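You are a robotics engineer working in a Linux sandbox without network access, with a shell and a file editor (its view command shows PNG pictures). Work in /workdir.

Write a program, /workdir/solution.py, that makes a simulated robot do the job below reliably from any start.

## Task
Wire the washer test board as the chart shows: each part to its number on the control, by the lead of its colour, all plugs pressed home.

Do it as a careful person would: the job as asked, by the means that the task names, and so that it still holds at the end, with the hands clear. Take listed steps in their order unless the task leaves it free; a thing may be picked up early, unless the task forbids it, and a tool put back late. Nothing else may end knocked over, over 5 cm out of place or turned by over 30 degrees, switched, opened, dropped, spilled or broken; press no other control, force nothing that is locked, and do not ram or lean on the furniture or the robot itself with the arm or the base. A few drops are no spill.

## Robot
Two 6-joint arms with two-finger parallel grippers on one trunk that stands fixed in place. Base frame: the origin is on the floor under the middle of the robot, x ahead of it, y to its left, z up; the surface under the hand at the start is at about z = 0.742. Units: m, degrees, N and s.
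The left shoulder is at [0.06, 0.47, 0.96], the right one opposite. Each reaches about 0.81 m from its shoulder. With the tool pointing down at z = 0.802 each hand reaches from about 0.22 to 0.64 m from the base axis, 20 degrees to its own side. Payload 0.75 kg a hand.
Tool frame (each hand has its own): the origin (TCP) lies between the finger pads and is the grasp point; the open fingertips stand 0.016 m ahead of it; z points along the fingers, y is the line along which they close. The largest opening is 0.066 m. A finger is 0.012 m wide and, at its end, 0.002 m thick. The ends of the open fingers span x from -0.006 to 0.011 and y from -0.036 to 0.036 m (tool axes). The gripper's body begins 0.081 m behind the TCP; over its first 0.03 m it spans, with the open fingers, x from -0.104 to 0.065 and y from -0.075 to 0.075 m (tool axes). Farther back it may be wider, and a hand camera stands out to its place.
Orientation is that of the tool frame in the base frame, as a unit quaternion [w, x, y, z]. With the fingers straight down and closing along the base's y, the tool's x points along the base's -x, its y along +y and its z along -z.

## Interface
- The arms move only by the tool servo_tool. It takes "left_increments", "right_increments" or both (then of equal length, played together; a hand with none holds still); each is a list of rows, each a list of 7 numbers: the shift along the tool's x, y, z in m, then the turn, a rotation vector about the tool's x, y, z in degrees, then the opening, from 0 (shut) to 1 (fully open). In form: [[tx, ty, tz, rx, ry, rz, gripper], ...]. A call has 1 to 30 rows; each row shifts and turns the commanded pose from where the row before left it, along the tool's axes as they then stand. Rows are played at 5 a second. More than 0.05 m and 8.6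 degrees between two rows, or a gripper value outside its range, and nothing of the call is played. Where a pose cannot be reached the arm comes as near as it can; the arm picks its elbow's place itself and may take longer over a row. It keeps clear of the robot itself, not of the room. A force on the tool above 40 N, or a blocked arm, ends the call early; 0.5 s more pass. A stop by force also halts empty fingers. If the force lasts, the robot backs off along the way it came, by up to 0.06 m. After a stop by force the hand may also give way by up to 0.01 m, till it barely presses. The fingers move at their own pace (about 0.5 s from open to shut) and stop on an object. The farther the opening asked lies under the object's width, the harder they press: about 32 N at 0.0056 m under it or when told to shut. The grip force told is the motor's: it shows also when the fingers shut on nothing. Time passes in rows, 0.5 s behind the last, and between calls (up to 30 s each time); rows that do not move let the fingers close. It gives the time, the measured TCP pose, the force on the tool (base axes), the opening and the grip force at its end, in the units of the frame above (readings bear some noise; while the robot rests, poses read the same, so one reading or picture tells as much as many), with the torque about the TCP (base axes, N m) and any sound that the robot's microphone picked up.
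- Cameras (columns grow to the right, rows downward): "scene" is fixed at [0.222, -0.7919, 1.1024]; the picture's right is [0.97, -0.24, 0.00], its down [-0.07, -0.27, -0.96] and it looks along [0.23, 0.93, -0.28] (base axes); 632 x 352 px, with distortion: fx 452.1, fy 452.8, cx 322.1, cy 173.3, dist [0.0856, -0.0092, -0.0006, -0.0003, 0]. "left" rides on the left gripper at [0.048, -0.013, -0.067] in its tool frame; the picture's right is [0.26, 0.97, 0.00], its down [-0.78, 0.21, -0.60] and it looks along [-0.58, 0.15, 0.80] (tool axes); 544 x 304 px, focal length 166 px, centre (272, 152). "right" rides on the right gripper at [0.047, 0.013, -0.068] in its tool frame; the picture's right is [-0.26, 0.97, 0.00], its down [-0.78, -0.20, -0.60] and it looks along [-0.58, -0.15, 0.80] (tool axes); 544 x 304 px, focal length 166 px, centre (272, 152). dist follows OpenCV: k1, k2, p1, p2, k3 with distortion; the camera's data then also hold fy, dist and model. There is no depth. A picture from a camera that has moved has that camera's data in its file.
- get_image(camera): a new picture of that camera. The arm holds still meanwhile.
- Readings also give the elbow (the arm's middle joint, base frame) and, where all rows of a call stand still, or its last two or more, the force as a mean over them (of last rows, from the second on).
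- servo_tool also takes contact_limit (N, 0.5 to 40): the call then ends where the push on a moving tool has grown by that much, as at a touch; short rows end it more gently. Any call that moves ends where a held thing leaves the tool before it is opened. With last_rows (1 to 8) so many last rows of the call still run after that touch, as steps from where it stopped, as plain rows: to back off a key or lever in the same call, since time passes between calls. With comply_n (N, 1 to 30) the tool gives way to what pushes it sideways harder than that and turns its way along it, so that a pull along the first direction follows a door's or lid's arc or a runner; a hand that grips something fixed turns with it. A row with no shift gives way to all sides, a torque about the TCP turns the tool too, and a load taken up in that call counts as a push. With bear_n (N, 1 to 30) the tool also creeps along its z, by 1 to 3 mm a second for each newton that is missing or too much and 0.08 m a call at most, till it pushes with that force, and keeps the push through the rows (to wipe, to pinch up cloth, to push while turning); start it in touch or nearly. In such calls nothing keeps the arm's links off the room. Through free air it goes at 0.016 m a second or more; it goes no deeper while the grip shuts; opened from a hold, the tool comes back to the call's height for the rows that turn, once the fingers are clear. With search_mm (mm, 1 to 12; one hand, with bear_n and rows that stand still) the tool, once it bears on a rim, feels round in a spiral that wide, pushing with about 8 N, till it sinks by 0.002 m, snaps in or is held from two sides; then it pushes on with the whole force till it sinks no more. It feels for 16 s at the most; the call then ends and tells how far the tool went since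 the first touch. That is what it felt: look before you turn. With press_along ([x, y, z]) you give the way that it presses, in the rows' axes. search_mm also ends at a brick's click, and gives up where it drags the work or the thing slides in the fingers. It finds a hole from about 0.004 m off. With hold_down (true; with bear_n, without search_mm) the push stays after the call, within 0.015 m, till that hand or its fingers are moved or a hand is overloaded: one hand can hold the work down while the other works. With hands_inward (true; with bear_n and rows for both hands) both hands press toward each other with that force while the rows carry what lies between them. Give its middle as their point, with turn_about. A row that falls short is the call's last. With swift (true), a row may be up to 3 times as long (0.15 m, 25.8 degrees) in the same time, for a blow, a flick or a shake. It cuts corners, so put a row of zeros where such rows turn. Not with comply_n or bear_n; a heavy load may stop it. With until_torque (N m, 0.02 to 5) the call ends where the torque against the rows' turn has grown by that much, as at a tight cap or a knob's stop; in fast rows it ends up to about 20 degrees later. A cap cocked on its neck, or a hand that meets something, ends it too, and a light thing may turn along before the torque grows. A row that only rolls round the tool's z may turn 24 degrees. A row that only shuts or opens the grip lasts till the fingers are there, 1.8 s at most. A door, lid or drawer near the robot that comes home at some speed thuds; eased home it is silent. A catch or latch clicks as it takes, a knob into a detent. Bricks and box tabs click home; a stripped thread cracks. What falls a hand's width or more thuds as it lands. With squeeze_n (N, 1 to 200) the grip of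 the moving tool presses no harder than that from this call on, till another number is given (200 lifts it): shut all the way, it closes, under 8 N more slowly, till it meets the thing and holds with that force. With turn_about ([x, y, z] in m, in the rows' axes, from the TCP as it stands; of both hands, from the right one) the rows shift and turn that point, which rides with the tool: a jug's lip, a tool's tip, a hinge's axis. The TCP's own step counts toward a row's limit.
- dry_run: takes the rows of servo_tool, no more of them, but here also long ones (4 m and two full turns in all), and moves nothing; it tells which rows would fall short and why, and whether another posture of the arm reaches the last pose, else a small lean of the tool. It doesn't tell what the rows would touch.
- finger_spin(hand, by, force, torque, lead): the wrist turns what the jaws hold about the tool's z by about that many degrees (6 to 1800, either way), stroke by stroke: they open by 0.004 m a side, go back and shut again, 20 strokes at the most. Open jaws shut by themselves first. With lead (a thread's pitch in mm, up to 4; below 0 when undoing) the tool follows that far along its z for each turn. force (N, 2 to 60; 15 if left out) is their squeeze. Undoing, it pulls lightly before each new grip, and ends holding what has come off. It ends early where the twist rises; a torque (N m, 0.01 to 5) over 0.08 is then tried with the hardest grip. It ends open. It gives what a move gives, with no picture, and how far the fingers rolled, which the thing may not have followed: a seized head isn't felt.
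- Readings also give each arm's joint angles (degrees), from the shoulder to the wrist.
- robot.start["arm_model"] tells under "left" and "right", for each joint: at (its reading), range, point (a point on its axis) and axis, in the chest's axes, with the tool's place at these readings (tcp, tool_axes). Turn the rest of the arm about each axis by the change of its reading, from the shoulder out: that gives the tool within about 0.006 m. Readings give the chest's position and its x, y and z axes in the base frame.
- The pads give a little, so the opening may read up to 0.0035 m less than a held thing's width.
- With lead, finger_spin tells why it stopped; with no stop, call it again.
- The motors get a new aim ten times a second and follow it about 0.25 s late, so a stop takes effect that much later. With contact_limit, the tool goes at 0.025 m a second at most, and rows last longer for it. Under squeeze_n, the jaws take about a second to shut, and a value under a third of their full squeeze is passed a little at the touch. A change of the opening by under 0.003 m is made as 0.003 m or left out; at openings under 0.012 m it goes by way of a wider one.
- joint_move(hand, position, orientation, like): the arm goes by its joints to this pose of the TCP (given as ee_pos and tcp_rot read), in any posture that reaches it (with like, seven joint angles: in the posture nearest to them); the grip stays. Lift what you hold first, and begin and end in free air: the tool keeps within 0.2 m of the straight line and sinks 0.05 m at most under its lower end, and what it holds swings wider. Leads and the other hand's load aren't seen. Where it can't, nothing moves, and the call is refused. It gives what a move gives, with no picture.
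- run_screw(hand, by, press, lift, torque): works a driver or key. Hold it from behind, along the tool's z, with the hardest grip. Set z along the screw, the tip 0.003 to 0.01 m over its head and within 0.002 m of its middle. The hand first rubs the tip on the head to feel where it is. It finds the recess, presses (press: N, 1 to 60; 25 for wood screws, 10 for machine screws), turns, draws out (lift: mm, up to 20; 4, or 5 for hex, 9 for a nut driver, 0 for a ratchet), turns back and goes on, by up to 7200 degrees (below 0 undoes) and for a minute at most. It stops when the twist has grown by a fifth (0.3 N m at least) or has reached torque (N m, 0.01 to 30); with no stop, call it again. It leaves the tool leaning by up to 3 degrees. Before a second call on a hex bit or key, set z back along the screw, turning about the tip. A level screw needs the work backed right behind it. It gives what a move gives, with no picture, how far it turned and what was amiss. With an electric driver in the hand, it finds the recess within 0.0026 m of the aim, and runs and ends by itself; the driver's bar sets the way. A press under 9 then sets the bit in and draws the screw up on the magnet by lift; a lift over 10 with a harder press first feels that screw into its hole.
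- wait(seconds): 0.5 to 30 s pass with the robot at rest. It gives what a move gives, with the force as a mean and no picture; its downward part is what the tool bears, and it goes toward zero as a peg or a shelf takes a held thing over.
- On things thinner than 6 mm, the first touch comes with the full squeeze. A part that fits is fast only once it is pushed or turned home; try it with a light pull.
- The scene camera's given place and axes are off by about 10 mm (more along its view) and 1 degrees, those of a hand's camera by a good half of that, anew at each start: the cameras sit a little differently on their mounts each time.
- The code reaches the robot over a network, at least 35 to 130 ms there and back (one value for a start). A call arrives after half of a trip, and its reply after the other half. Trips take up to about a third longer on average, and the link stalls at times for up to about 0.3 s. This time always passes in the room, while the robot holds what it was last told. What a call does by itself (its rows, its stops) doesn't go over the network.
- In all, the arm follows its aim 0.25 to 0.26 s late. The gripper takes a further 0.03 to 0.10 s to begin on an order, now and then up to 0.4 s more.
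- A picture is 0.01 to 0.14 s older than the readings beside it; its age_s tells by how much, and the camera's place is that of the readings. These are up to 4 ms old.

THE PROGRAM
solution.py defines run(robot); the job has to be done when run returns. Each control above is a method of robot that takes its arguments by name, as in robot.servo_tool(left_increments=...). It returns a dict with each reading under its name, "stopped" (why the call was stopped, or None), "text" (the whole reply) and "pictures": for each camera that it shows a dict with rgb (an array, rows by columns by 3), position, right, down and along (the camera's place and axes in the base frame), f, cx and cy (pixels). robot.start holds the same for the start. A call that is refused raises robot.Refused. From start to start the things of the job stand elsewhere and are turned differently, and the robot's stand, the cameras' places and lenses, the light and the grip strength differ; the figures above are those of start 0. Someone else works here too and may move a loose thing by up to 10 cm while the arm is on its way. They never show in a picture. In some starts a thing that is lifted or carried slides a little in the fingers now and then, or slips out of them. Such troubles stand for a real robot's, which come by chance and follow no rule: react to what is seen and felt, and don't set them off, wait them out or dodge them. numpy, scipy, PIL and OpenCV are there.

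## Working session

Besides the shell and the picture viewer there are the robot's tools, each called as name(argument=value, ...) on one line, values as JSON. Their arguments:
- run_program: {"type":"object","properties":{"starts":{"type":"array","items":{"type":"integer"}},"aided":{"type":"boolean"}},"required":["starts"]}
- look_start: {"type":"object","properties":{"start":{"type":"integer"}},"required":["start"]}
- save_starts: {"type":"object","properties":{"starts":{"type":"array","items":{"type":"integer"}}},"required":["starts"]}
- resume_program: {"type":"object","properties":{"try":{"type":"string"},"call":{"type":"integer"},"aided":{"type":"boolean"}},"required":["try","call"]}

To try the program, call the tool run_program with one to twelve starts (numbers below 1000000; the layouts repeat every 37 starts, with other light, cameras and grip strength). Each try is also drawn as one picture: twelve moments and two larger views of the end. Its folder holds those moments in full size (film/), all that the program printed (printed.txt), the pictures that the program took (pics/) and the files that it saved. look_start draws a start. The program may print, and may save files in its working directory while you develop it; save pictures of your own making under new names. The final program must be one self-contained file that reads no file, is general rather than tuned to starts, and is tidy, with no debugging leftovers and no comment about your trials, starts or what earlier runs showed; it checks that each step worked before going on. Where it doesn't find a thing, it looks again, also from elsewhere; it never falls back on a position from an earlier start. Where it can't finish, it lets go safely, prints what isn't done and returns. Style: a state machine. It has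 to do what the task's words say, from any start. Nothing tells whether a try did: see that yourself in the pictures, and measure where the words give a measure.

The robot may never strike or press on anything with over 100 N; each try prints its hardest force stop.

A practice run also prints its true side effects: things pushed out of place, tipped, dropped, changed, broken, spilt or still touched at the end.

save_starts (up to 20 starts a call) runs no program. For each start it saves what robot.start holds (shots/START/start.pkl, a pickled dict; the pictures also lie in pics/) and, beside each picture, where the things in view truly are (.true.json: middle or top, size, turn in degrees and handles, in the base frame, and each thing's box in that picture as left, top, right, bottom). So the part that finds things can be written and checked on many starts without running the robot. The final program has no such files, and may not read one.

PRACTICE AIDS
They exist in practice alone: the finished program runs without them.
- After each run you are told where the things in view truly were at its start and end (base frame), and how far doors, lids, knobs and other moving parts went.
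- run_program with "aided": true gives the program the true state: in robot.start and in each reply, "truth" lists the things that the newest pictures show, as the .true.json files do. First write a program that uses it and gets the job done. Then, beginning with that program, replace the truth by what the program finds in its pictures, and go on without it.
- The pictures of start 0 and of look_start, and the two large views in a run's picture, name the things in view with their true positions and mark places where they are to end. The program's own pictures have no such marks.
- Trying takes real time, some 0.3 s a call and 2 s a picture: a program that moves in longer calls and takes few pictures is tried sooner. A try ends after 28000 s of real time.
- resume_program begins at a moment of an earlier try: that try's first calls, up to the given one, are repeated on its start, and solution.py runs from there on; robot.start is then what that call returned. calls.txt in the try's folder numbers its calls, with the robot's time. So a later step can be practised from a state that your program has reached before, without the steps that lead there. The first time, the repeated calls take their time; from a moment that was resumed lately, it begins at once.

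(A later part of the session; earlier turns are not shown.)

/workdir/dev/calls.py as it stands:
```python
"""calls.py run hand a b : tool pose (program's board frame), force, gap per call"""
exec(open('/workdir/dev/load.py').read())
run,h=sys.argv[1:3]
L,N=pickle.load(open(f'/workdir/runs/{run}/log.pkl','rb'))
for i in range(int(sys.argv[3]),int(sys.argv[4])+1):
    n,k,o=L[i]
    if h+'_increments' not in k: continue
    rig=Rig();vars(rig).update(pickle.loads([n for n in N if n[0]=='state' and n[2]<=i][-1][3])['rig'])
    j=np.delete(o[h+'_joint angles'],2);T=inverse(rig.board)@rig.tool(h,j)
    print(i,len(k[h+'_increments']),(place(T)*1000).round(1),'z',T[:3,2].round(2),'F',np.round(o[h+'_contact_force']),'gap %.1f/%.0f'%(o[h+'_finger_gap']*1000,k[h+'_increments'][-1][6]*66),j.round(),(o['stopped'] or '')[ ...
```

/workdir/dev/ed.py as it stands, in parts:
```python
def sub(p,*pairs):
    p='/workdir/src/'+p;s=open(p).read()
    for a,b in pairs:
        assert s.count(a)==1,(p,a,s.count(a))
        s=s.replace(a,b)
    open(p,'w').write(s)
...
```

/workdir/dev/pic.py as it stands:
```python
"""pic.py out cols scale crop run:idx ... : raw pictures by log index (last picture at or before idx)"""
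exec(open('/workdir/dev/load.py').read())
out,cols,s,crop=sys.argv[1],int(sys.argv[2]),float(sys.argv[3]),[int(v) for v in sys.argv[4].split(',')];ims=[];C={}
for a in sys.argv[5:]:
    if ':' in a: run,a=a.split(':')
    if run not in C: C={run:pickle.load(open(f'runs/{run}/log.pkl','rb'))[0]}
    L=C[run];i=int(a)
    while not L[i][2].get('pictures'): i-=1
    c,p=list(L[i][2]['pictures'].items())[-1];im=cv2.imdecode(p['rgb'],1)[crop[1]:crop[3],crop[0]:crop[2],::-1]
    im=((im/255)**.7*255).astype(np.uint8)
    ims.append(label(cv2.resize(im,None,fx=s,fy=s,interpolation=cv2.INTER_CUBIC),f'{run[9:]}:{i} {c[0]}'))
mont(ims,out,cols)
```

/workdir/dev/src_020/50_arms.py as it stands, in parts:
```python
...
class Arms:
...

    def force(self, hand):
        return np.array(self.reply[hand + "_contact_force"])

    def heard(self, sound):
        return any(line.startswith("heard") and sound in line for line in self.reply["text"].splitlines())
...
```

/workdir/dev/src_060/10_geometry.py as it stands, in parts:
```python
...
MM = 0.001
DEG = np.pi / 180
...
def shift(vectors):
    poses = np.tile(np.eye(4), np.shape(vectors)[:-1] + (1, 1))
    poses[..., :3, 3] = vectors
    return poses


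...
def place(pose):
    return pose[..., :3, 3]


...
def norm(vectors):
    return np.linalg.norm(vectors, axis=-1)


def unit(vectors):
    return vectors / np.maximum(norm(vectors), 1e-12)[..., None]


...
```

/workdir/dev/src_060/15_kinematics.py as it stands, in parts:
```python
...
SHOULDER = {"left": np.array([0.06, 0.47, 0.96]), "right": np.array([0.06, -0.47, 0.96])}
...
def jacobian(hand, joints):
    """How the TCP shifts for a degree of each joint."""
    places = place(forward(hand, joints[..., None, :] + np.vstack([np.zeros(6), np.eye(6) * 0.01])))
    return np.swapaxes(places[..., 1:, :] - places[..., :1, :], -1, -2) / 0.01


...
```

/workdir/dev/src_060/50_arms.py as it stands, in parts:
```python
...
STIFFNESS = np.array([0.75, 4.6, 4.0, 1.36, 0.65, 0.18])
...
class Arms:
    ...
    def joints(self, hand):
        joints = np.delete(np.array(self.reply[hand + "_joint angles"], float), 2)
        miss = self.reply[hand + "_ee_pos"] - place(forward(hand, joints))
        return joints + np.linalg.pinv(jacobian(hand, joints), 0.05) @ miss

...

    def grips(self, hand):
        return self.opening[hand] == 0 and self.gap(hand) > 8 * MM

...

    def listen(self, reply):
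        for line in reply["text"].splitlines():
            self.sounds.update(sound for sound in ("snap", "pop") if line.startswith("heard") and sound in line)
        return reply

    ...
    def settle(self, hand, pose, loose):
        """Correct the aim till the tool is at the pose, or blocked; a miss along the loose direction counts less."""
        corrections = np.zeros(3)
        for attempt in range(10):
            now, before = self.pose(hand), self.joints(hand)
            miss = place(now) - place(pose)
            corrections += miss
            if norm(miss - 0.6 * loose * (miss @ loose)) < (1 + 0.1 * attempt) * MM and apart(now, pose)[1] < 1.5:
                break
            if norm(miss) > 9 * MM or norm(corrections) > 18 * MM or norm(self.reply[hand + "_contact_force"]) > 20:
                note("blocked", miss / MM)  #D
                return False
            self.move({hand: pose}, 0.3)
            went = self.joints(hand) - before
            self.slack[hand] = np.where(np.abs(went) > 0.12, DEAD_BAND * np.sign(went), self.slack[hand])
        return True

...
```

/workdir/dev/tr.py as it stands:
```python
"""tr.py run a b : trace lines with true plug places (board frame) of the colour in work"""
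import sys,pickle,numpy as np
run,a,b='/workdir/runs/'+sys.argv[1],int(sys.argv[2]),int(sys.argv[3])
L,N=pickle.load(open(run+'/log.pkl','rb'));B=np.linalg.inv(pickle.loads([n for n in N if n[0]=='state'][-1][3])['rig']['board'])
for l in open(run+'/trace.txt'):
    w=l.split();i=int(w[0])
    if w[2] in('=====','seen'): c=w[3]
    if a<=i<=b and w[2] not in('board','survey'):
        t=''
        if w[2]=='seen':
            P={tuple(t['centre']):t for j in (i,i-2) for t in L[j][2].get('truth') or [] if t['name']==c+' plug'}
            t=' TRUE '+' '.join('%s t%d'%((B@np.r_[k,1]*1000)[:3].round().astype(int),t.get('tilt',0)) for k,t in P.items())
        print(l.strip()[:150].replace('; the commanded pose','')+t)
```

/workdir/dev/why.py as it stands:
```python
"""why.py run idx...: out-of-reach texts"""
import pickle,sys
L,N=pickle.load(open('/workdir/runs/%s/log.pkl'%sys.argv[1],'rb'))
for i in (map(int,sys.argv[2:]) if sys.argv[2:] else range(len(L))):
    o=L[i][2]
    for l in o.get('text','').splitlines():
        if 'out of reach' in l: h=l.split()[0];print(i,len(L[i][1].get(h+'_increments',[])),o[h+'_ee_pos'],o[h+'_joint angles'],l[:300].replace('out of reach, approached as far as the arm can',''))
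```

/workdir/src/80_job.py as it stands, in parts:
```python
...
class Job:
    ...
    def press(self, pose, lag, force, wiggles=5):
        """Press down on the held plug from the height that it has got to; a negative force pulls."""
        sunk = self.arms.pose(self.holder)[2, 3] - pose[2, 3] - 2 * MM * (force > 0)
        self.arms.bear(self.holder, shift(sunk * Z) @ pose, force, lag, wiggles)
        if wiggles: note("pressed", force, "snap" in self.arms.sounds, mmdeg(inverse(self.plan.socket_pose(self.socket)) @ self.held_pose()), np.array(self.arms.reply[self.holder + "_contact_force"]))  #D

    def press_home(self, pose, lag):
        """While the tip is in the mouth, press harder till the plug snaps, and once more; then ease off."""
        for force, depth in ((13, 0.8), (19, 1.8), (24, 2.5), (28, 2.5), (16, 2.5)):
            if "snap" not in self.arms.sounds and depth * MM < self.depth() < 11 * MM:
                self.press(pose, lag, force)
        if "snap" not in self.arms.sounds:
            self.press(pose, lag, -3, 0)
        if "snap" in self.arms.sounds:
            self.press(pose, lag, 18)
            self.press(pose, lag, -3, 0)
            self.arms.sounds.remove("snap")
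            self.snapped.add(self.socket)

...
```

```bash
cd /workdir && python3 dev/tr.py 060_start218 290 335 | cut -c1-130; python3 dev/tr.py 060_start205 205 235 | cut -c1-130
```

```text
290 t507 held left 0.745 70.4 [7.5 12.4] 49.9 moved -0.0297 [0.0 -0.4] 1.87
293 t509 hover [0.2 -0.2 -3.1 0.1 -0.2 0.0] [53 62 46 -52 53 84]
294 t510 pressed 2 False [-0.5 -1.2 0.8 0.1 -0.2 -0.2] [-7.2 10.1 4.1]
295 t512 pressed 9 False [-0.8 -1.0 1.9 0.0 -0.1 -0.7] [-7.4 8.4 9.2]
296 t514 pressed 9 False [-1.2 -1.4 2.0 -0.5 -0.4 -0.0] [-4.1 2.9 11.9]
299 t534 STOP stopped in row 1 (left hand): the force on the tool changed by as much as was asked now lies on the row's line, as f
299 t534 pressed 9 search False [-0.9 0.8 5.0 2.0 -3.4 -0.2] [-2.7 4.6 0.5]
300 t534 held left 0.606 58.2 [7.4 11.4] 58.5 moved -0.0437 [-0.1 -1.0] 8.57
301 t538 pressed 13 False [-1.5 -0.5 4.9 0.3 8.3 -0.1] [0.7 -2.2 10.2]
302 t541 pressed 19 False [-1.5 -0.7 5.3 0.4 8.3 0.0] [0.4 0.8 16.4]
303 t544 pressed 24 False [-1.8 -1.1 5.8 0.4 8.3 0.0] [3.8 -4.7 20]
304 t547 pressed 28 False [-1.9 -1.1 6.6 0.2 8.4 0.1] [0.9 -0.6 21]
305 t550 pressed 16 False [-2.1 -0.9 6.3 0.1 8.4 -0.0] [-4.5 3.9 15.8]
307 t553 held left 0.637 61.3 [7.2 9.8] 58.5 moved 0.00834 [-0.2 -1.6] 0.0726
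309 t554 seat (134.7, -52) 4.9 0.725
313 t559 shut left 16.8 [6.7 -0.6 13.6] 55.2 -0.191
314 t562 pressed 13 False [-0.6 -0.9 5.3 0.1 -0.1 -0.1] [1.2 -2.6 14.7]
315 t565 pressed 19 False [-0.5 -1.0 5.8 0.0 -0.1 -0.1] [-5.9 5.4 22]
316 t568 pressed 24 False [-0.5 -1.1 7.6 0.3 -0.0 -0.0] [-4.8 5.7 25]
317 t571 pressed 28 False [-0.4 -1.6 8.7 -0.0 -0.1 -0.1] [-1.5 -0.5 28]
318 t574 pressed 16 False [-0.4 -1.2 8.3 0.0 -0.2 -0.1] [-2.1 -1.6 17.8]
321 t578 seat (134.7, -52) 1.82 0.778
326 t583 shut left 17 [6.8 1.0 13.0] 54.8 0.192
327 t586 pressed 13 False [-0.2 -1.2 8.0 -0.3 -0.8 0.5] [-6.8 4.0 16.1]
328 t589 pressed 19 True [-0.2 -1.4 9.5 -0.3 -0.8 0.2] [-6.1 4.2 20]
329 t592 pressed 18 True [-0.2 -1.2 9.6 -0.4 -0.8 0.1] [-7.3 4.2 20]
332 t596 seat (134.7, -52) 0.533 0.76
334 t604 ===== black (0, -144) right
209 t373 held right 0.682 78.3 [8.3 14.0] 53.9 moved 0.263 [-0.4 0.4] -1.02
217 t380 hover [-0.1 1.4 -4.0 -0.1 -0.2 -0.0] [52 60 54 -61 42 90]
218 t382 pressed 2 False [1.0 2.0 0.0 -0.3 -0.0 -0.2] [-7.0 -7.2 5.5]
219 t383 pressed 9 False [0.7 2.6 0.5 0.1 -0.5 -0.4] [-0.7 1.7 11.6]
220 t386 pressed 9 False [0.4 2.6 0.5 0.0 -0.4 -0.5] [-3.5 -2.3 12.6]
223 t406 STOP stopped in row 1 (right hand): the force on the tool changed by as much as was asked now lies on the row's line, as 
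223 t406 pressed 9 search False [-3.6 0.4 4.4 -0.2 -1.7 -0.1] [-3.2 -5.0 0.6]
224 t406 held right 0.629 65.1 [8.2 12.1] 60.5 moved 0.192 [-0.1 -1.9] 6.63
225 t410 pressed 13 False [-2.8 1.0 3.9 0.7 5.9 -0.3] [-2.1 -1.7 13.6]
226 t413 pressed 19 False [-2.2 1.0 5.1 0.8 5.8 -0.5] [-2.7 -3.0 18.6]
227 t416 pressed 24 False [-2.6 1.2 6.0 0.6 5.8 -0.5] [-5.7 -5.6 25]
228 t419 pressed 28 False [-2.8 0.9 6.7 0.6 5.8 -0.5] [-2.4 -1.2 26]
229 t422 pressed 16 False [-3.0 0.6 6.3 0.7 5.9 -0.3] [-3.2 -1.7 18.0]
231 t425 held right 0.596 61.7 [7.8 11.5] 61.9 moved 0.12 [-0.4 -0.6] 1.4
233 t426 seat (134.7, -52) 5.46 0.759
```

```bash
cd /workdir && cat dev/build.py; cat dev/debug*.py 2>/dev/null | head -90; ls dev
```

```text
"""build solution.py from src/*.py; --debug (log), --main file, --set 'code', --resume run_dir index (state at or before log index)"""
import sys,glob,pickle
a=sys.argv[1:]
src=''.join(open(f).read() for f in sorted(glob.glob('/workdir/src/*.py')))
if '--main' in a: src+='\n\n'+open(a[a.index('--main')+1]).read()
if '--set' in a: src+='\n\n'+a[a.index('--set')+1]+'\n'
if '--resume' in a:
    i=a.index('--resume');R=[]
    for run,idx in zip(a[i+1::2],a[i+2::2]):
        L,N=pickle.load(open(run+'/log.pkl','rb'))
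        st=[n for n in N if n[0]=='state' and n[2]<=int(idx)][-1];o=[o for _,_,o in L[:st[2]+1] if 'left_ee_pos' in o][-1]
        R.append((list(o['left_ee_pos'])+list(o['right_ee_pos']),st[1],st[3]));print('resume state',run,st[1],'log index',st[2])
    src+='\nRESUME=%r\n'%(R,)
if '--debug' in a: src+='\n\n'+open('/workdir/dev/debug.py').read()
else: src=''.join(l for l in src.splitlines(True) if not l.rstrip().endswith('#D'))
open('/workdir/solution.py','w').write(src)
compile(src,'solution.py','exec')
print(len(src.splitlines()),'lines')
import pickle as _pk, time as _tm, zlib as _zl
_run=run
NOTES=[]
TRACE=[]
def note(*a):
    f=lambda x:('%.3g'%x if isinstance(x,float) else '['+' '.join('%.1f'%v if abs(v)<20 else '%.0f'%v for v in x)+']' if isinstance(x,np.ndarray) else str(x))
    t=[o['time'] for _,_,o in SPY.log if 'time' in o][-1]
    TRACE.append('%d t%.0f '%(len(SPY.log)-1,t)+' '.join(map(f,a)))
def mmdeg(T): return untwist(T)/([MM]*3+[DEG]*3)
def shot(tag,views,pose):
    for v in views: NOTES.append(('shot',tag,v.index,inverse(v.pose)@pose,v.pose))
def snap(job,name):
    NOTES.append(('state',name,len(SPY.log)-1,_pk.dumps(dict(rig=vars(job.rig),arms={k:v for k,v in vars(job.arms).items() if k in('aim','slack','opening')},job={k:v for k,v in vars(job).items() if k not in('rig','arms','plan','views','bearings','angles')}))))
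class _Spy:
    def __init__(s,r): s.r=r;s.start=r.start;s.Refused=r.Refused;s.log=[('start',{},r.start)]
    def __getattr__(s,n):
        f=getattr(s.r,n)
        def g(**k):
            try: o=f(**k)
            except s.Refused as e:
                s.log.append((n,dict(k),{'refused':str(e)}));raise
            s.log.append((n,dict(k),o));return o
        return g
def run(robot):
    np.set_printoptions(suppress=True,linewidth=220,precision=3)
    spy=_Spy(robot);t=_tm.time();c=_tm.process_time()
    globals()['SPY']=spy
    try: _run(spy)
    finally:
        L=[]
        for n,k,o in spy.log:
            o=dict(o)
            if o.get('pictures'): o['pictures']={c_:dict(p,rgb=cv2.imencode('.png',np.asarray(p['rgb']))[1]) for c_,p in o['pictures'].items()}
            L.append((n,k,o))
        open('trace.txt','w').write('\n'.join(TRACE)+'\n')
        _pk.dump((L,NOTES),open('log.pkl','wb'))
        print('real %.0f s, cpu %.0f s, pics %d'%(_tm.time()-t,_tm.process_time()-c,sum(n=='get_image' for n,_,_ in L)))
def resume(job,robot):
    if 'RESUME' not in globals(): return None
    _,name,blob=min(RESUME,key=lambda r:norm(np.r_[robot.start['left_ee_pos'],robot.start['right_ee_pos']]-r[0]));d=_pk.loads(blob)
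    vars(job.rig).update(d['rig']);vars(job.arms).update(d['arms']);seated=d['job'].pop('seated');vars(job).update(d['job']);job.seated.update(seated);job.views=[]
    return getattr(job,name)
across.py
ba.py
boards.pkl
boards0.pkl
bot0.py
bot1.py
bot2.py
build.py
calib1.pkl
calib1.py
calib2.py
calib3.py
calib4.py
calib5.py
calls.py
debug.py
descent.py
drags.py
ed.py
escmain.py
exp.py
final.py
findset.py
finger_ba.py
fric.py
fric2.py
grid.py
handmain.py
held0.pkl
held3.pkl
heldset.py
hist.py
ins.py
kin.py
lagof.py
lay.py
lib0.py
load.py
lost.py
m_collect.py
m_collect2.py
mkfind.py
mkmounts.py
mont.py
mountpic.py
mounts.pkl
near.py
ortho.py
path.py
pic.py
picks.py
plot.py
presses.py
seat.py
seat2.py
seat3.py
shots.py
snags.py
snapmain.py
sock.py
src_020
src_022
src_028
src_040
src_044
src_060
st.sh
stations.py
stats.py
stiff.py
t_aim.py
t_dims.py
t_find.py
t_find2.py
t_held.py
t_held2.py
t_mount.py
t_mount2.py
t_ortho.py
t_plan.py
t_plugs.py
t_seat.py
t_seat2.py
t_seat3.py
tails.py
tr.py
truth.py
why.py
wrap.py
```

```bash
cd /workdir && python3 dev/tr.py 060_start198 375 418 | cut -c1-130; cat > /tmp/e.py <<'E'
exec(open('/workdir/dev/ed.py').read())
sub('80_job.py',('''press harder till the plug snaps, and once more; then ease off."""
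        for force, depth in ((13, 0.8), (19, 1.8), (24, 2.5), (28, 2.5), (16, 2.5)):
            if "snap" not in self.arms.sounds and depth * MM < self.depth() < 11 * MM:
                self.press(pose, lag, force)
''','''rock it and press harder till it snaps, and once more; then ease off."""
        inward = unit((SHOULDER[self.holder] - place(pose)) * [1, 1, 0])
        for force, depth, rock in ((13, 0.8, 0), (19, 1.8, 0), (23, 2.5, 2.5), (26, 2.5, -1), (28, 2.5, 2), (16, 2.5, 0)):
            if "snap" not in self.arms.sounds and depth * MM < self.depth() < 11 * MM:
                self.press(shift(rock * MM * inward) @ pose, lag, force)
'''))
E
python3 /tmp/e.py; python3 dev/build.py --debug --set 'Job.choose=Job.recover=Job.report=lambda s:None' --resume runs/060_start206 680 runs/060_start218 290 runs/060_start205 209 runs/060_start198 385
```

```text
375 t670    to [-11.4 12.2 1.1]
378 t674 hover [0.2 0.5 -3.7 -0.4 0.1 0.2] [56 50 62 -30 58 74]
379 t676 pressed 2 False [0.5 -0.1 1.2 0.0 0.1 -0.1] [-1.9 -1.4 4.9]
380 t676 pressed 9 False [0.4 -0.1 1.1 0.3 -0.0 0.0] [-5.0 -5.6 12.0]
381 t679 pressed 9 False [0.1 -0.3 1.3 0.3 -0.2 -0.0] [-0.5 0.7 14.4]
384 t699 STOP stopped in row 1 (right hand): the force on the tool changed by as much as was asked now lies on the row's line, as 
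384 t699 pressed 9 search False [0.0 1.1 3.4 -1.4 -0.9 -1.2] [-2.6 -4.0 1.1]
385 t699 held right 0.765 91.2 [6.0 11.3] 52.1 moved 0.118 [1.4 -3.4] 26.1
387 t701 held right 0.784 93.3 [6.0 11.2] 52.9 moved 0.0591 [0.0 -0.1] 0.786
389 t703 held right 0.733 87.3 [6.0 11.2] 52.9 moved 0.074 [-0.0 -0.0] -0.0327
392 t708 hover [0.2 -0.7 -1.9 0.1 0.2 0.1] [63 50 76 -70 54 111]
393 t709 pressed 2 False [-0.2 1.0 0.5 -0.2 -0.2 -0.0] [-4.6 -7.7 7.0]
394 t710 pressed 9 False [-0.3 1.0 0.6 -0.2 -0.3 0.0] [-6.3 -6.4 13.8]
395 t713 pressed 9 False [-0.7 1.0 0.7 -0.1 -0.5 -0.0] [-4.6 -1.9 14.5]
398 t733 STOP stopped in row 1 (right hand): the force on the tool changed by as much as was asked now lies on the row's line, as 
398 t733 pressed 9 search False [-0.1 -1.1 5.4 -2.1 -2.1 -1.7] [1.2 1.3 -0.6]
399 t733 held right 0.691 82.4 [6.0 9.7] 53.5 moved 0.038 [0.0 -1.4] 0.649
400 t737 pressed 13 False [-0.3 0.6 5.9 0.3 0.4 -0.3] [-7.9 -10.3 19.9]
401 t740 pressed 19 False [-1.0 0.5 6.6 0.1 0.5 -0.3] [-9.5 -12.6 27]
402 t743 pressed 24 False [-1.1 0.4 7.9 -0.3 0.8 -0.1] [-6.7 -6.2 30]
403 t746 pressed 28 False [-1.8 0.3 11.9 -0.4 1.0 -0.6] [-7.3 -11.1 31]
405 t748 held right 0.656 69.2 [1.5 5.9] 51.3 moved 0.0984 [-4.5 -3.8] -2.22
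407 t750 seat (134.7, 0) 3.46 0.872
413 t758 shut right 16.9 [4.8 -0.8 14.0] 20.1 -0.0787
414 t761 pressed 13 True [-0.4 -0.1 7.8 0.2 -0.0 -0.1] [-1.0 -0.7 12.9]
415 t764 pressed 18 True [-0.5 -0.3 8.1 0.1 -0.0 0.0] [1.9 1.8 21]
418 t768 seat (134.7, 0) 0.466 0.777
resume state runs/060_start206 insert log index 675
resume state runs/060_start218 insert log index 289
resume state runs/060_start205 insert log index 208
resume state runs/060_start198 insert log index 364
1706 lines
```

resume_program(try="060_start206", call=675, aided=true)

```text
start 206: the program ran to its end; ended at 1275 s after 16 calls; force stops 0; side effects: none; picture: runs/061_start206/film.png
truly, at the start (base frame, m): yellow lead middle [0.661, 0.303, 0.744]; yellow plug middle [0.657, 0.197, 0.748], turned -169.0 degrees; yellow plug middle [0.704, 0.206, 0.748], turned -169.0 degrees; red lead middle [0.41, -0.407, 0.744]; red plug middle [0.364, -0.312, 0.748], turned 12.0 degrees; red plug middle [0.411, -0.302, 0.748], turned 12.0 degrees; blue lead middle [0.351, 0.303, 0.744]; blue plug middle [0.363, 0.197, 0.748], turned -160.0 degrees; blue plug middle [0.408, 0.213, 0.748], turned -160.0 degrees; green lead middle [0.635, -0.39, 0.744]; green plug middle [0.577, -0.301, 0.748], turned 20.0 degrees; green plug middle [0.622, -0.285, 0.748], turned 20.0 degrees; black lead middle [0.556, 0.299, 0.744]; black plug middle [0.509, 0.204, 0.748], turned 167.0 degrees; black plug middle [0.556, 0.193, 0.748], turned 167.0 degrees
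truly, at the end (base frame, m): yellow lead middle [0.558, 0.091, 0.85]; yellow plug middle [0.465, 0.107, 0.799], turned 83.0 degrees; yellow plug middle [0.588, 0.0, 0.8], turned -97.0 degrees; red lead middle [0.518, 0.024, 0.808]; red plug middle [0.594, 0.052, 0.799], turned 83.0 degrees; red plug middle [0.457, 0.035, 0.8], turned -96.0 degrees; blue lead middle [0.519, -0.111, 0.821]; blue plug middle [0.575, -0.104, 0.799], turned -97.0 degrees; blue plug middle [0.449, -0.036, 0.8], turned 83.0 degrees; green lead middle [0.525, -0.155, 0.808]; green plug middle [0.439, -0.107, 0.799], turned 83.0 degrees; green plug middle [0.568, -0.155, 0.799], turned 83.0 degrees; black lead middle [0.515, -0.118, 0.842]; black plug middle [0.431, -0.179, 0.799], turned -98.0 degrees; black plug middle [0.582, -0.052, 0.8], turned -97.0 degrees; wiring chart middle [0.795, -0.201, 0.874], turned -95.0 degrees
real 48 s, cpu 0 s, pics 2
```

resume_program(try="060_start218", call=289, aided=true)

```text
start 218: the program ran to its end; ended at 534 s after 14 calls; force stops 0; side effects: none; picture: runs/062_start218/film.png
truly, at the start (base frame, m): yellow lead middle [0.57, 0.459, 0.744]; yellow plug middle [0.542, 0.356, 0.747], turned 178.0 degrees; yellow plug middle [0.59, 0.355, 0.747], turned 178.0 degrees; red lead middle [0.374, -0.3, 0.744]; red plug middle [0.389, -0.196, 0.747], turned -21.0 degrees; red plug middle [0.434, -0.213, 0.747], turned -21.0 degrees; blue lead middle [0.279, 0.365, 0.744]; blue plug middle [0.289, 0.26, 0.747], turned -162.0 degrees; blue plug middle [0.334, 0.275, 0.747], turned -162.0 degrees; green lead middle [0.592, -0.32, 0.744]; green plug middle [0.556, -0.221, 0.747], turned 7.0 degrees; green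 plug middle [0.603, -0.215, 0.747], turned 7.0 degrees; black lead middle [0.471, 0.451, 0.744]; black plug middle [0.437, 0.351, 0.747], turned 174.0 degrees; black plug middle [0.485, 0.346, 0.747], turned 174.0 degrees
truly, at the end (base frame, m): yellow lead middle [0.57, 0.459, 0.744]; yellow plug middle [0.542, 0.356, 0.747], turned 178.0 degrees; yellow plug middle [0.59, 0.355, 0.747], turned 178.0 degrees; red lead middle [0.374, -0.3, 0.744]; red plug middle [0.389, -0.196, 0.747], turned -21.0 degrees; red plug middle [0.434, -0.213, 0.747], turned -21.0 degrees; blue lead middle [0.521, 0.07, 0.811]; blue plug middle [0.569, 0.018, 0.799], turned -85.0 degrees; blue plug middle [0.429, 0.057, 0.799], turned 95.0 degrees; green lead middle [0.533, -0.038, 0.812]; green plug middle [0.436, -0.014, 0.799], turned 96.0 degrees; green plug middle [0.572, -0.034, 0.799], turned 95.0 degrees; black lead middle [0.471, 0.451, 0.744]; black plug middle [0.437, 0.351, 0.747], turned 174.0 degrees; black plug middle [0.485, 0.346, 0.747], turned 174.0 degrees; wiring chart middle [0.748, 0.091, 0.874], turned -91.0 degrees
real 32 s, cpu 0 s, pics 2
```

resume_program(try="060_start205", call=208, aided=true)

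```text
start 205: the program ran to its end; ended at 397 s after 13 calls; force stops 0; side effects: none; picture: runs/063_start205/film.png
truly, at the start (base frame, m): yellow lead middle [0.555, 0.368, 0.737]; yellow plug middle [0.555, 0.263, 0.741], turned -167.0 degrees; yellow plug middle [0.602, 0.274, 0.741], turned -167.0 degrees; red lead middle [0.322, -0.326, 0.737]; red plug middle [0.328, -0.221, 0.741], turned -16.0 degrees; red plug middle [0.374, -0.234, 0.741], turned -16.0 degrees; blue lead middle [0.321, 0.388, 0.737]; blue plug middle [0.352, 0.286, 0.741], turned -150.0 degrees; blue plug middle [0.394, 0.31, 0.741], turned -150.0 degrees; green lead middle [0.648, -0.33, 0.737]; green plug middle [0.567, -0.261, 0.741], turned 37.0 degrees; green plug middle [0.606, -0.233, 0.741], turned 37.0 degrees; black lead middle [0.448, 0.375, 0.737]; black plug middle [0.45, 0.269, 0.741], turned -166.0 degrees; black plug middle [0.496, 0.28, 0.741], turned -166.0 degrees
truly, at the end (base frame, m): yellow lead middle [0.555, 0.368, 0.737]; yellow plug middle [0.555, 0.263, 0.741], turned -167.0 degrees; yellow plug middle [0.602, 0.274, 0.741], turned -167.0 degrees; red lead middle [0.322, -0.326, 0.737]; red plug middle [0.328, -0.221, 0.741], turned -16.0 degrees; red plug middle [0.374, -0.234, 0.741], turned -16.0 degrees; blue lead middle [0.621, -0.097, 0.793]; blue plug middle [0.546, -0.198, 0.744], turned 55.0 degrees; blue plug middle [0.584, -0.023, 0.792], turned -89.0 degrees; green lead middle [0.543, -0.081, 0.802]; green plug middle [0.585, -0.075, 0.793], turned 92.0 degrees; black lead middle [0.448, 0.375, 0.737]; black plug middle [0.45, 0.269, 0.741], turned -166.0 degrees; black plug middle [0.496, 0.28, 0.741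], turned -166.0 degrees; wiring chart middle [0.749, -0.017, 0.867], turned -91.0 degrees
real 28 s, cpu 0 s, pics 2
```

```bash
cd /workdir && for d in runs/06[1-3]_*; do echo $d; grep -E "hover|pressed|seat|held" $d/trace.txt | cut -c1-110; done
```

```text
runs/061_start206
1 t1243 held left 0.723 87.1 [7.2 13.2] 51.7 moved -0.345 [0.2 0.3] -4.19
5 t1247 hover [0.4 0.5 -2.5 -0.0 0.1 -0.3] [52 64 44 -54 44 73]
6 t1249 pressed 2 False [-0.4 -0.8 0.4 0.0 -0.3 0.0] [-3.7 4.3 4.5]
7 t1250 pressed 9 False [-0.4 0.5 2.5 -0.2 -0.3 -0.0] [0.1 -0.1 6.6]
8 t1253 pressed 9 False [-0.4 0.0 3.3 -0.2 -0.4 0.0] [-0.3 -1.0 10.0]
9 t1256 pressed 13 False [-0.7 0.0 5.1 -0.4 -0.5 0.0] [-0.3 1.6 12.7]
10 t1259 pressed 19 True [-0.6 0.2 8.9 -0.5 -0.4 -0.1] [2.7 -3.9 15.2]
11 t1262 pressed 18 True [-0.6 0.1 9.2 -0.5 -0.6 -0.1] [-2.9 1.3 15.6]
14 t1266 seat (134.7, 52) 0.797 0.741
runs/062_start218
1 t507 held left 0.743 70.1 [7.4 12.6] 50.3 moved -0.0431 [-0.1 -0.2] 2.24
3 t509 hover [-0.9 0.4 -3.5 -0.0 -0.2 0.2] [53 62 46 -52 52 84]
4 t509 pressed 2 False [-1.7 -0.1 -0.2 0.6 -0.5 -0.1] [0.3 -1.2 3.8]
5 t511 pressed 9 False [-1.6 -0.4 0.2 0.4 -0.8 -0.0] [1.0 -2.0 9.5]
6 t513 pressed 9 False [-0.9 -0.9 3.9 -0.1 -0.6 0.4] [5.4 -6.9 7.0]
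7 t516 pressed 13 False [-1.0 -1.0 4.8 -0.2 -0.8 0.1] [2.1 -4.9 14.4]
8 t519 pressed 19 True [-0.2 -0.9 9.1 -0.3 -0.6 0.1] [-1.0 2.5 16.1]
9 t522 pressed 18 True [-0.4 -1.0 9.2 -0.1 -0.9 0.0] [-0.8 -0.4 18.5]
12 t526 seat (134.7, -52) 0.551 0.685
runs/063_start205
1 t373 held right 0.69 79.3 [8.2 14.0] 53.9 moved 0.251 [-0.4 0.4] -1.02
4 t376 hover [-0.9 0.0 -4.1 -0.3 -0.2 0.0] [52 60 54 -62 42 91]
5 t377 pressed 2 False [-0.2 -0.3 2.0 0.4 -0.4 -0.2] [-6.4 -8.0 5.3]
6 t378 pressed 9 False [-0.3 0.1 3.9 0.5 -0.2 -0.2] [-3.5 -2.5 9.3]
7 t381 pressed 13 True [-0.3 0.3 9.4 0.4 -0.1 -0.2] [-0.2 1.2 12.6]
8 t384 pressed 18 True [-0.5 0.5 9.8 0.6 -0.5 0.0] [-6.9 -6.6 23]
11 t388 seat (134.7, -52) 0.156 0.808
```

```bash
cd /workdir && cat > dev/radial.py <<'E'
import sys,glob,re,numpy as np
np.set_printoptions(suppress=True,linewidth=200,precision=2)
rows=[]
for d in sorted(sum((glob.glob('/workdir/runs/'+g) for g in sys.argv[1:]),[])):
    for l in open(d+'/trace.txt'):
        w=l.split()
        if len(w)<4: continue
        if w[2]=='=====': h=w[-1]
        if w[2]=='hover': q=np.array(re.findall(r'\[(.*?)\]',l)[1].split(),float)
        if w[2]=='pressed' and 'search' not in l and float(w[3]) in(13,19,24,28,23,26):
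            F=np.array(re.findall(r'\[(.*?)\]',l)[1].split(),float)
            a=np.radians(q[0])*(1 if h=='right' else -1);out=np.array([np.cos(a),np.sin(a)])
            rows.append((float(w[3]),w[4]=='True',-F[:2]@out,F[0]*out[1]-F[1]*out[0],F[2],q[2]))
R=np.array(rows)
for name,S in (('far',R[R[:,5]<75]),('near',R[R[:,5]>=75])):
  for f in ((13,),(19,),(23,24,26,28)):
    A=S[np.isin(S[:,0],f)]
    print(name,f,len(A),'mean push out %.1f sd %.1f'%(A[:,2].mean(),A[:,2].std()),*['[%d,%d): %d/%d'%(a,b,A[(A[:,2]>=a)&(A[:,2]<b),1].sum(),((A[:,2]>=a)&(A[:,2]<b)).sum()) for a,b in((-30,-5),(-5,-1),(-1,3),(3,7),(7,11),(11,40))])
E
python3 dev/radial.py '041_*' '051_*' '060_*'; grep -n "rock" src/80_job.py
```

```text
far (13,) 170 mean push out 0.1 sd 6.0 [-30,-5): 21/31 [-5,-1): 19/45 [-1,3): 22/52 [3,7): 6/26 [7,11): 1/9 [11,40): 2/7
far (19,) 99 mean push out 0.1 sd 7.2 [-30,-5): 10/18 [-5,-1): 20/32 [-1,3): 12/24 [3,7): 3/9 [7,11): 3/8 [11,40): 0/8
far (23, 24, 26, 28) 89 mean push out 2.8 sd 7.9 [-30,-5): 1/13 [-5,-1): 8/17 [-1,3): 5/19 [3,7): 0/14 [7,11): 0/13 [11,40): 0/13
near (13,) 187 mean push out -0.5 sd 2.9 [-30,-5): 1/2 [-5,-1): 54/76 [-1,3): 61/93 [3,7): 6/15 [7,11): 0/0 [11,40): 0/1
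near (19,) 65 mean push out 0.4 sd 4.2 [-30,-5): 4/7 [-5,-1): 15/18 [-1,3): 23/29 [3,7): 5/9 [7,11): 0/0 [11,40): 1/2
near (23, 24, 26, 28) 27 mean push out 0.9 sd 5.7 [-30,-5): 2/5 [-5,-1): 3/4 [-1,3): 3/9 [3,7): 0/5 [7,11): 0/3 [11,40): 0/1
284:        """While the tip is in the mouth, rock it and press harder till it snaps, and once more; then ease off."""
286:        for force, depth, rock in ((13, 0.8, 0), (19, 1.8, 0), (23, 2.5, 2.5), (26, 2.5, -1), (28, 2.5, 2), (16, 2.5, 0)):
288:                self.press(shift(rock * MM * inward) @ pose, lag, force)
```

```bash
cd /workdir && cat > /tmp/e.py <<'E'
exec(open('/workdir/dev/ed.py').read())
sub('80_job.py',('''rock it and press harder till it snaps, and once more; then ease off."""
        inward = unit((SHOULDER[self.holder] - place(pose)) * [1, 1, 0])
        for force, depth, rock in ((13, 0.8, 0), (19, 1.8, 0), (23, 2.5, 2.5), (26, 2.5, -1), (28, 2.5, 2), (16, 2.5, 0)):
            if "snap" not in self.arms.sounds and depth * MM < self.depth() < 11 * MM:
                self.press(shift(rock * MM * inward) @ pose, lag, force)
''','''press harder and straighter till it snaps, and once more; then ease off."""
        for force, depth in ((12, 0.8), (16, 1.8), (20, 2.2), (24, 2.5), (28, 2.5), (20, 2.5)):
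            if "snap" not in self.arms.sounds and depth * MM < self.depth() < 11 * MM:
                self.press(pose, lag, force)
                lag = lag + 0.75 * self.arms.side_load(self.holder)
'''))
sub('50_arms.py',('''    def listen(self, reply):''','''    def side_load(self, hand):
        """How far the level part of the force on the tool winds up the joints."""
        return self.force(hand)[:2] @ jacobian(hand, self.joints(hand))[:2] / DEG / STIFFNESS

    def listen(self, reply):'''),
('''    def grips(self, hand):''','''    def force(self, hand):
        return np.array(self.reply[hand + "_contact_force"])

    def grips(self, hand):'''),
('norm(self.reply[hand + "_contact_force"]) > 20','norm(self.force(hand)) > 20'))
E
python3 /tmp/e.py
python3 dev/tr.py 060_start202 402 425 | cut -c1-170; python3 dev/tr.py 060_start220 172 207 | cut -c1-170;  python3 dev/tr.py 060_start192 325 390 | cut -c1-170; python3 dev/why.py 060_start192 | cut -c1-400
```

```text
402 t738 ===== red (0, 72) left
408 t746 seen red [-53 -223 -39 73] [-17.0 -221 -39 75] [-14.3 -220 -37 35] [-53 -223 -39 37] [-51 -222 -40 39] TRUE [ -58 -222  -39] t87 [ -22 -220  -40] t90
410 t752 pick right 0.753 1.29 [-17.1 -221 -39] [57 1.2 -0.6] [4.3 -97 3.7]
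412 t754 pick right 0.748 1.32 [-17.1 -221 -39] [57 -0.1 -1.7] [4.3 -97 3.7]
419 t761 straddle 0 [0.9 -1.2 0.7]
420 t762 shut right 11.2 [-6.2 -1.1 15.0] 97.6 -4.69
422 t764 held right 0.417 45.5 [-6.6 8.5] 60.2 moved 89.8 [-0.4 -6.6] -37.4
422 t764 no handover
425 t777 ===== red (0, 72) left
172 t325 ===== blue (134.7, -52) right
179 t335 seen blue [-82 298 -40 69] [-65 286 -38 40] [-66 282 -39 63] [-66 283 -39 34] [-80 297 -38 31] TRUE [-84 298 -39] t90 [-68 282 -39] t90
181 t340 pick left 0.717 0.408 [-82 298 -39] [57 -3.8 -1.3] [-147 6.4 98]
183 t341 pick left 0.728 0.338 [-82 298 -38] [57 -3.3 -1.5] [-147 6.4 98]
185 t344 blocked [-0.8 -5.9 11.5]
185 t344 straddle 0 [0.5 -1.2 12.9]
197 t355 straddle -0.033 [-3.2 0.5 -0.8]
200 t359 blocked [1.6 1.7 0.5]
201 t360 shut left 17 [11.3 -0.8 15.0] -113 4.95
203 t361 held left 0.6 60.3 [5.7 13.8] -113 moved 0.367 [-5.7 -1.2] -0.617
203 t361 no handover
206 t377 ===== blue (134.7, -52) right
325 t567 straddle 0 [0.7 0.2 0.1]
326 t568 shut right 16.9 [-5.3 0.2 15.6] 105 -0.0834
328 t570 held right 0.714 90.6 [-6.0 16.5] 107 moved 0.205 [-0.8 0.9] 1.94
328 t570 meet 2.2 [6.6 -79 218] [-0.1 1.0 0.1] 0.2 [29 25 107 100 82 -37] [43 43 76 99 75 -22]
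332 t579 held left right 0.492 110 [-10.7 9.3] 84.4 moved 0.128 [-4.7 -7.1] -22.6
333 t585 blocked [-1.7 4.8 52]
337 t587 held left right 0.514 90.7 [-9.0 3.3] 65.8 moved 0.225 [1.8 -6.0] -18.5
338 t588 STOP out of reach
338 t588 MISHAP hand_over a pose was out of reach
341 t595 meet 2.02 [-44 -74 218] [0.1 1.0 -0.0] 0.205 [35 24 104 90 85 -39] [45 43 73 92 84 -28]
345 t600 held left right 0.494 107 [-2.9 -5.2] 31.3 moved 0.685 [6.1 -8.5] -34.6
346 t606 blocked [-36 36 53]
350 t608 held left right 0.517 66.2 [-8.3 -3.5] 56.3 moved 0.207 [-5.4 1.7] 25
351 t613 blocked [-2.1 1.4 11.5]
355 t615 held left right 0.518 114 [-8.6 -3.3] 55.7 moved 0.408 [-0.4 0.2] -0.611
356 t617 blocked [-1.4 1.1 8.8]
360 t619 held left right 0.477 79.4 [-11.5 15.7] 116 moved 0.391 [-2.9 19.1] 60.2
364 t629 MISHAP hand_over the other hand got no hold of the plug
367 t636 meet 1.66 [33 -82 219] [-0.1 1.0 0.1] 0.201 [28 26 108 104 81 -35] [42 44 73 99 72 -16.4]
371 t642 held left right 0.548 85.8 [-3.5 33] 165 moved -0.0055 [8.0 16.9] 49.1
372 t648 blocked [-12.1 -2.3 0.9]
376 t650 held left right 0.685 120 [10.9 25] -149 moved -0.26 [14.4 -7.2] -314
379 t668 blocked [-9.6 -0.3 2.9]
383 t670 held left right 0.651 143 [9.3 27] -154 moved -0.234 [-1.6 2.0] -4.99
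390 t715 blocked [-3.6 -0.3 10.6]
338 10 [0.3776, -0.0414, 1.0542] [39.0, 68.1, 0.0, 16.2, 93.0, 98.5, 7.0] left hand : row 2 (row 2: joint 2 at its end (1 is at the shoulder); short by 0.004 m and 2.0 degrees)
```

```bash
cd /workdir && sed -n '/^def plug_contrast/,/^def seat_gap/p' src/60_plugs.py | tail -45; cat dev/shots.py | head -20; python3 dev/calls.py 060_start192 left 329 356 | cut -c1-130; python3 dev/pic.py view/p1.png 3 1.5 130,40,420,260 060_start192:328 060_start192:331 060_start192:332 060_start192:336 060_start192:337 060_start192:345
```

```text
        toward = unit(eyes * [1, 1, 0])[:, None]
        aside = np.cross(Z, toward)
        widths = (np.abs(aside) @ BODY * PROBES[:, 0] + PROBES[:, 1])[..., None]
        pixels = view.project(carry(in_camera, (widths * aside + PROBES[:, 2:3] * Z + PROBES[:, 3:] * toward) * MM))
        values, tint = sample(likeness(view, colour), pixels).T.reshape(2, -1, 2, len(poses))
        body, beside, (tip,), (by_tip, ahead, behind), cable, verge = np.split(values, [3, 6, 7, 10, 14])
        sides, rear = (np.maximum(step, -0.4 * step).mean(0) for step in (body - beside, body[0] - behind))
        cues = [body.min((0, 1)) - tip.max(0), *(sides + by_tip - tip), rear + (ahead - tip).mean(0),
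                np.minimum(cable - verge, 0.6).mean((0, 1)) + np.maximum((cable - verge).min(1), 0).mean(0)]
        cues = np.tanh(2.5 * (cues - body.std((0, 1)))) - tint[[0, 1, 2, 6]].mean((0, 1))
        weights = ramp(sample(view.clear, pixels[:, :14]).mean(1), 0.6, 1)
        weights *= np.minimum(1, 0.22 * norm(eyes[:, :2]) / norm(eyes) ** 2) ** 2
        total, weight = total + weights * cues, weight + weights
    return (total / weight).mean(0) - (total / weight).std(0) / 2


def fit_plug(views, pose, spread, reaches=(5, 3)):
    """Lay the plug's edges on the views, each of which may be a little off; gives the pose and the fit."""
    def in_camera(view, values):
        first = 6 + 2 * views.index(view)
        drift = np.c_[values[:, first:first + 2], np.zeros(len(values))]
        return shift(drift) @ inverse(view.pose) @ pose @ twist(values[:, :6])

    fit = fit_edges(views, PLUG, in_camera, np.diag([*spread] + [0.6 * MM] * 2 * len(views)), reaches)
    return pose @ twist(fit.values[:6]), fit


def fit_held(views, tool, held):
    """The pose in the tool's frame of a plug between the pads, where it can slide and pivot; and the fit."""
    closing = np.abs(held[1, :3])
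    spread = np.r_[(2 - 1.7 * closing ** 2) * MM, (0.5 + 4 * closing + 4 * closing[:2].min() * Z) * DEG]
    found = []
    for changes in (lattice((0, 4, -4), [0], [0]), lattice([0], (0, 5, -5), np.arange(-60, 61, 12)),
                    lattice([0], (0, 8, -8), wrap(np.arange(72, 290, 12)))):
        for across, along, angle in changes:
            start = shift(PAD + across * MM * X) @ turn(Y, angle) @ shift(-PAD) @ held @ shift(along * MM * Z)
            pose, fit = fit_plug(views, tool @ start, spread, (9, 4, 3))
            found.append((fit.share - (abs(across) + abs(along)) / 300 - abs(angle) / 1500, pose, fit))
        _, pose, fit = max(found, key=lambda entry: entry[0])
        if fit.share > (0.57 if len(found) < 4 else 0.47):
            break
    return inverse(tool) @ pose, fit


def seat_gap(view, board, socket):
"""shots.py run out.png cols half scale idx... : crops round the plug estimate with outline"""
exec(open('/workdir/dev/load.py').read())
run,out,cols,half,s=sys.argv[1],sys.argv[2],int(sys.argv[3]),int(sys.argv[4]),int(sys.argv[5])
L,N=load_log(run)
pics={i:(c,p,last) for i,c,p,last,_ in log_pics(L)}
want=sys.argv[6:]
ims=[]
for n in N:
    if n[0]!='shot': continue
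    _,tag,i,T,vp=n
    if not any((w==tag) or (w.isdigit() and int(w)==i) or ('-' in w and int(w.split('-')[0])<=i<=int(w.split('-')[1])) for w in want): continue
    v=log_view(*pics[i]);im=canvas(v,s);draw(im,v,PLUG,T,s,(255,0,255),.6)
    c=v.project(place(T)[None])[0];x0=int(np.clip(c[0]-half,0,544-2*half));y0=int(np.clip(c[1]-half,0,304-2*half))
    ims.append(label(im[y0*s:(y0+2*half)*s,x0*s:(x0+2*half)*s].copy(),f'{i} {tag} {v.hand[0]}'))
while len(ims)%cols: ims.append(ims[0]*0)
cv2.imwrite(out,np.vstack([np.hstack(ims[k:k+cols]) for k in range(0,len(ims),cols)]))
330 15 [ 33.5 -39.7 210.3] z [-0.38 -0.92  0.04] F [-4.  3.  2.] gap 43.9/44 [ 39.  43.  76.  96.  79. -22.] 
333 21 [ 26.9 -72.9 265.3] z [-0.7  -0.71  0.07] F [ 0. -0.  0.] gap 43.9/44 [42. 70. 12. 92. 95.  9.] 
334 2 [ 27.2 -73.1 263.4] z [-0.7  -0.71  0.07] F [1. 0. 0.] gap 43.9/44 [42. 70. 12. 92. 95.  9.] 
335 2 [ 44.8 -49.5 267. ] z [-0.7  -0.71  0.08] F [ 1. -0. -2.] gap 43.9/44 [39. 70. 13. 93. 98.  8.] 
338 10 [ 42.7 -47.6 270.8] z [-0.71 -0.7   0.08] F [-0.  2. -1.] gap 43.9/44 [39. 68. 16. 93. 98.  7.] 
339 2 [ 42.7 -47.6 270.8] z [-0.71 -0.7   0.08] F [-1.  1. -1.] gap 43.9/44 [39. 68. 16. 93. 98.  7.] 
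340 4 [ 79.   17.5 286.7] z [-0.71 -0.7   0.09] F [-4.  2.  1.] gap 43.9/44 [ 32.  67.  16.  95. 106.  10.] 
341 18 [-63.9 360.5 229.5] z [ 0.01 -0.03 -1.  ] F [ 3. -1.  2.] gap 43.9/44 [ 20. -20. 118.  -1.  80.  22.] 
343 16 [-21.8 -39.2 212.8] z [-0.58 -0.82  0.05] F [-2.  3. -1.] gap 43.9/44 [ 42.  43.  76.  92.  88. -30.] 
346 23 [-67.8 -50.9 263.1] z [-0.94 -0.35 -0.01] F [ 6. -5. -0.] gap 43.9/44 [ 48.  65.  21.  89. 114.   0.] 
347 2 [-67.8 -50.9 262.8] z [-0.94 -0.35 -0.01] F [ 5. -6. -0.] gap 43.9/44 [ 48.  65.  21.  89. 114.   0.] 
348 2 [-50.4 -31.2 267.8] z [-0.94 -0.35 -0.01] F [ 2. -1.  1.] gap 43.9/44 [ 46.  65.  20.  90. 116.   1.] 
351 17 [-27.6 -72.7 220.7] z [-0.71 -0.7   0.06] F [ 4. -2.  4.] gap 43.0/44 [ 45.  53.  55.  89.  93. -20.] 
352 2 [-27.7 -72.6 220.2] z [-0.71 -0.7   0.06] F [ 5. -2.  3.] gap 43.0/44 [ 45.  53.  56.  89.  93. -20.] 
353 2 [-25.2 -71.2 215.7] z [-0.73 -0.68  0.07] F [-12.   4.  10.] gap 42.3/44 [ 45.  56.  52.  89.  96. -19.] 
356 2 [-18.4 -76.3 211.2] z [-0.72 -0.69  0.07] F [-11.   7.  15.] gap 41.6/44 [ 45.  58.  48.  90.  95. -18.] 
```

View /workdir/view/p1.png

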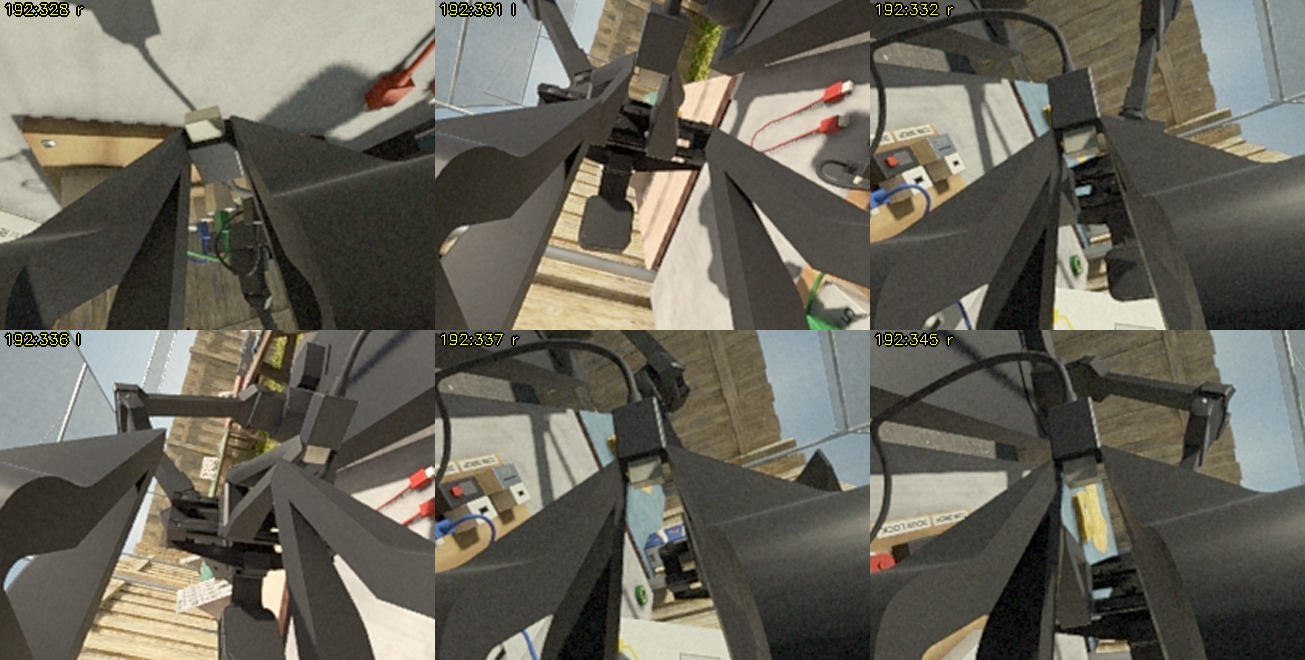

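```bash
cd /workdir && cat dev/heldset.py dev/t_held2.py
```

```text
exec(open('/workdir/dev/load.py').read())
def heldset():
    """(tag, view with pose in holder's tool frame, true plug pose in that frame, own?, slope)"""
    R=[]
    for s in (0,3):
        out,mount,x=pickle.load(open(f'/workdir/dev/held{s}.pkl','rb'));L,N=load_log(f'/workdir/runs/019_start{s}');pics={i:(c,p,last) for i,c,p,last,tr in log_pics(L)}
        for i,c,h,loc,g,slope,T in out:
            v=log_view(*pics[i]);v.mask_fingers(mount[c]);v.pose=inverse(T)@mount[c]
            roll=90 if pics[i][2][h+'_finger_gap']<.014 else 0
            R.append((f'{s}:{i}',v,shift(loc*MM*[1,0,1])@turn(Y,g)@turn(Z,roll)@shift(-.5*MM*Z),c==h,slope))
    return R
def crop(v,T,half,s,tag,outl=None,more=()):
    im=canvas(v,s);draw(im,v,outl or PLUG,T,s,(255,0,255),.6)
    for M in more: draw(im,v,outl or PLUG,M,s,(0,255,255),.6)
    c=v.project(place(T)[None])[0];x0=int(np.clip(c[0]-half,0,544-2*half));y0=int(np.clip(c[1]-half,0,304-2*half))
    return label(im[y0*s:(y0+2*half)*s,x0*s:(x0+2*half)*s].copy(),tag)
def sheet(ims,cols,out):
    while len(ims)%cols: ims.append(ims[0]*0)
    cv2.imwrite(out,np.vstack([np.hstack(ims[k:k+cols]) for k in range(0,len(ims),cols)]))
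exec(open('/workdir/dev/findset.py').read())
ims=[]
for run in sys.argv[1:]:
    L,N=load_log('/workdir/runs/'+run);pics={i:(c,p,last,tr) for i,c,p,last,tr in log_pics(L)}
    H=[];rig=None
    for n in N:
        if n[0]=='state': rig=Rig();vars(rig).update(pickle.loads(n[3])['rig'])
        if n[0]=='shot' and n[1]=='held':
            if H and H[-1][1][-1][2]==n[2]-1: H[-1][1].append(n)
            else: H.append((rig,[n]))
    for rig,S in H:
        V=[];holder=None
        for n in S:
            c,p,la,_=pics[n[2]];v=log_view(c,p,la);v.pose=n[4];V.append(v)
            if .008<v.gap<.019: holder=v
            else: v.mask_fingers(rig.mount[c])
        if holder is None: continue
        tool=holder.pose@inverse(rig.mount[holder.hand]);old=inverse(tool)@S[0][4]@S[0][3]
        f0=fit_plug(V,tool@old,[.3*MM]*3+[.5*DEG]*3,(4,3))[1]
        if f0.share>.57: continue
        new,f=fit_held(V,tool,squared_up(old,holder.gap))
        print(run,S[0][2],len(V),'%.2f %.0f -> %.2f %.0f'%(f0.share,f0.met,f.share,f.met),'%.0f -> %.0f'%(grip_angle(old),grip_angle(new)),(place(new)[::2]/MM).round())
        v=holder;ims.append(crop(v,inverse(v.pose)@tool@new,50,2,'%s %d'%(run[9:],S[0][2])))
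sheet(ims[:36],6,'view/h2.png')
```

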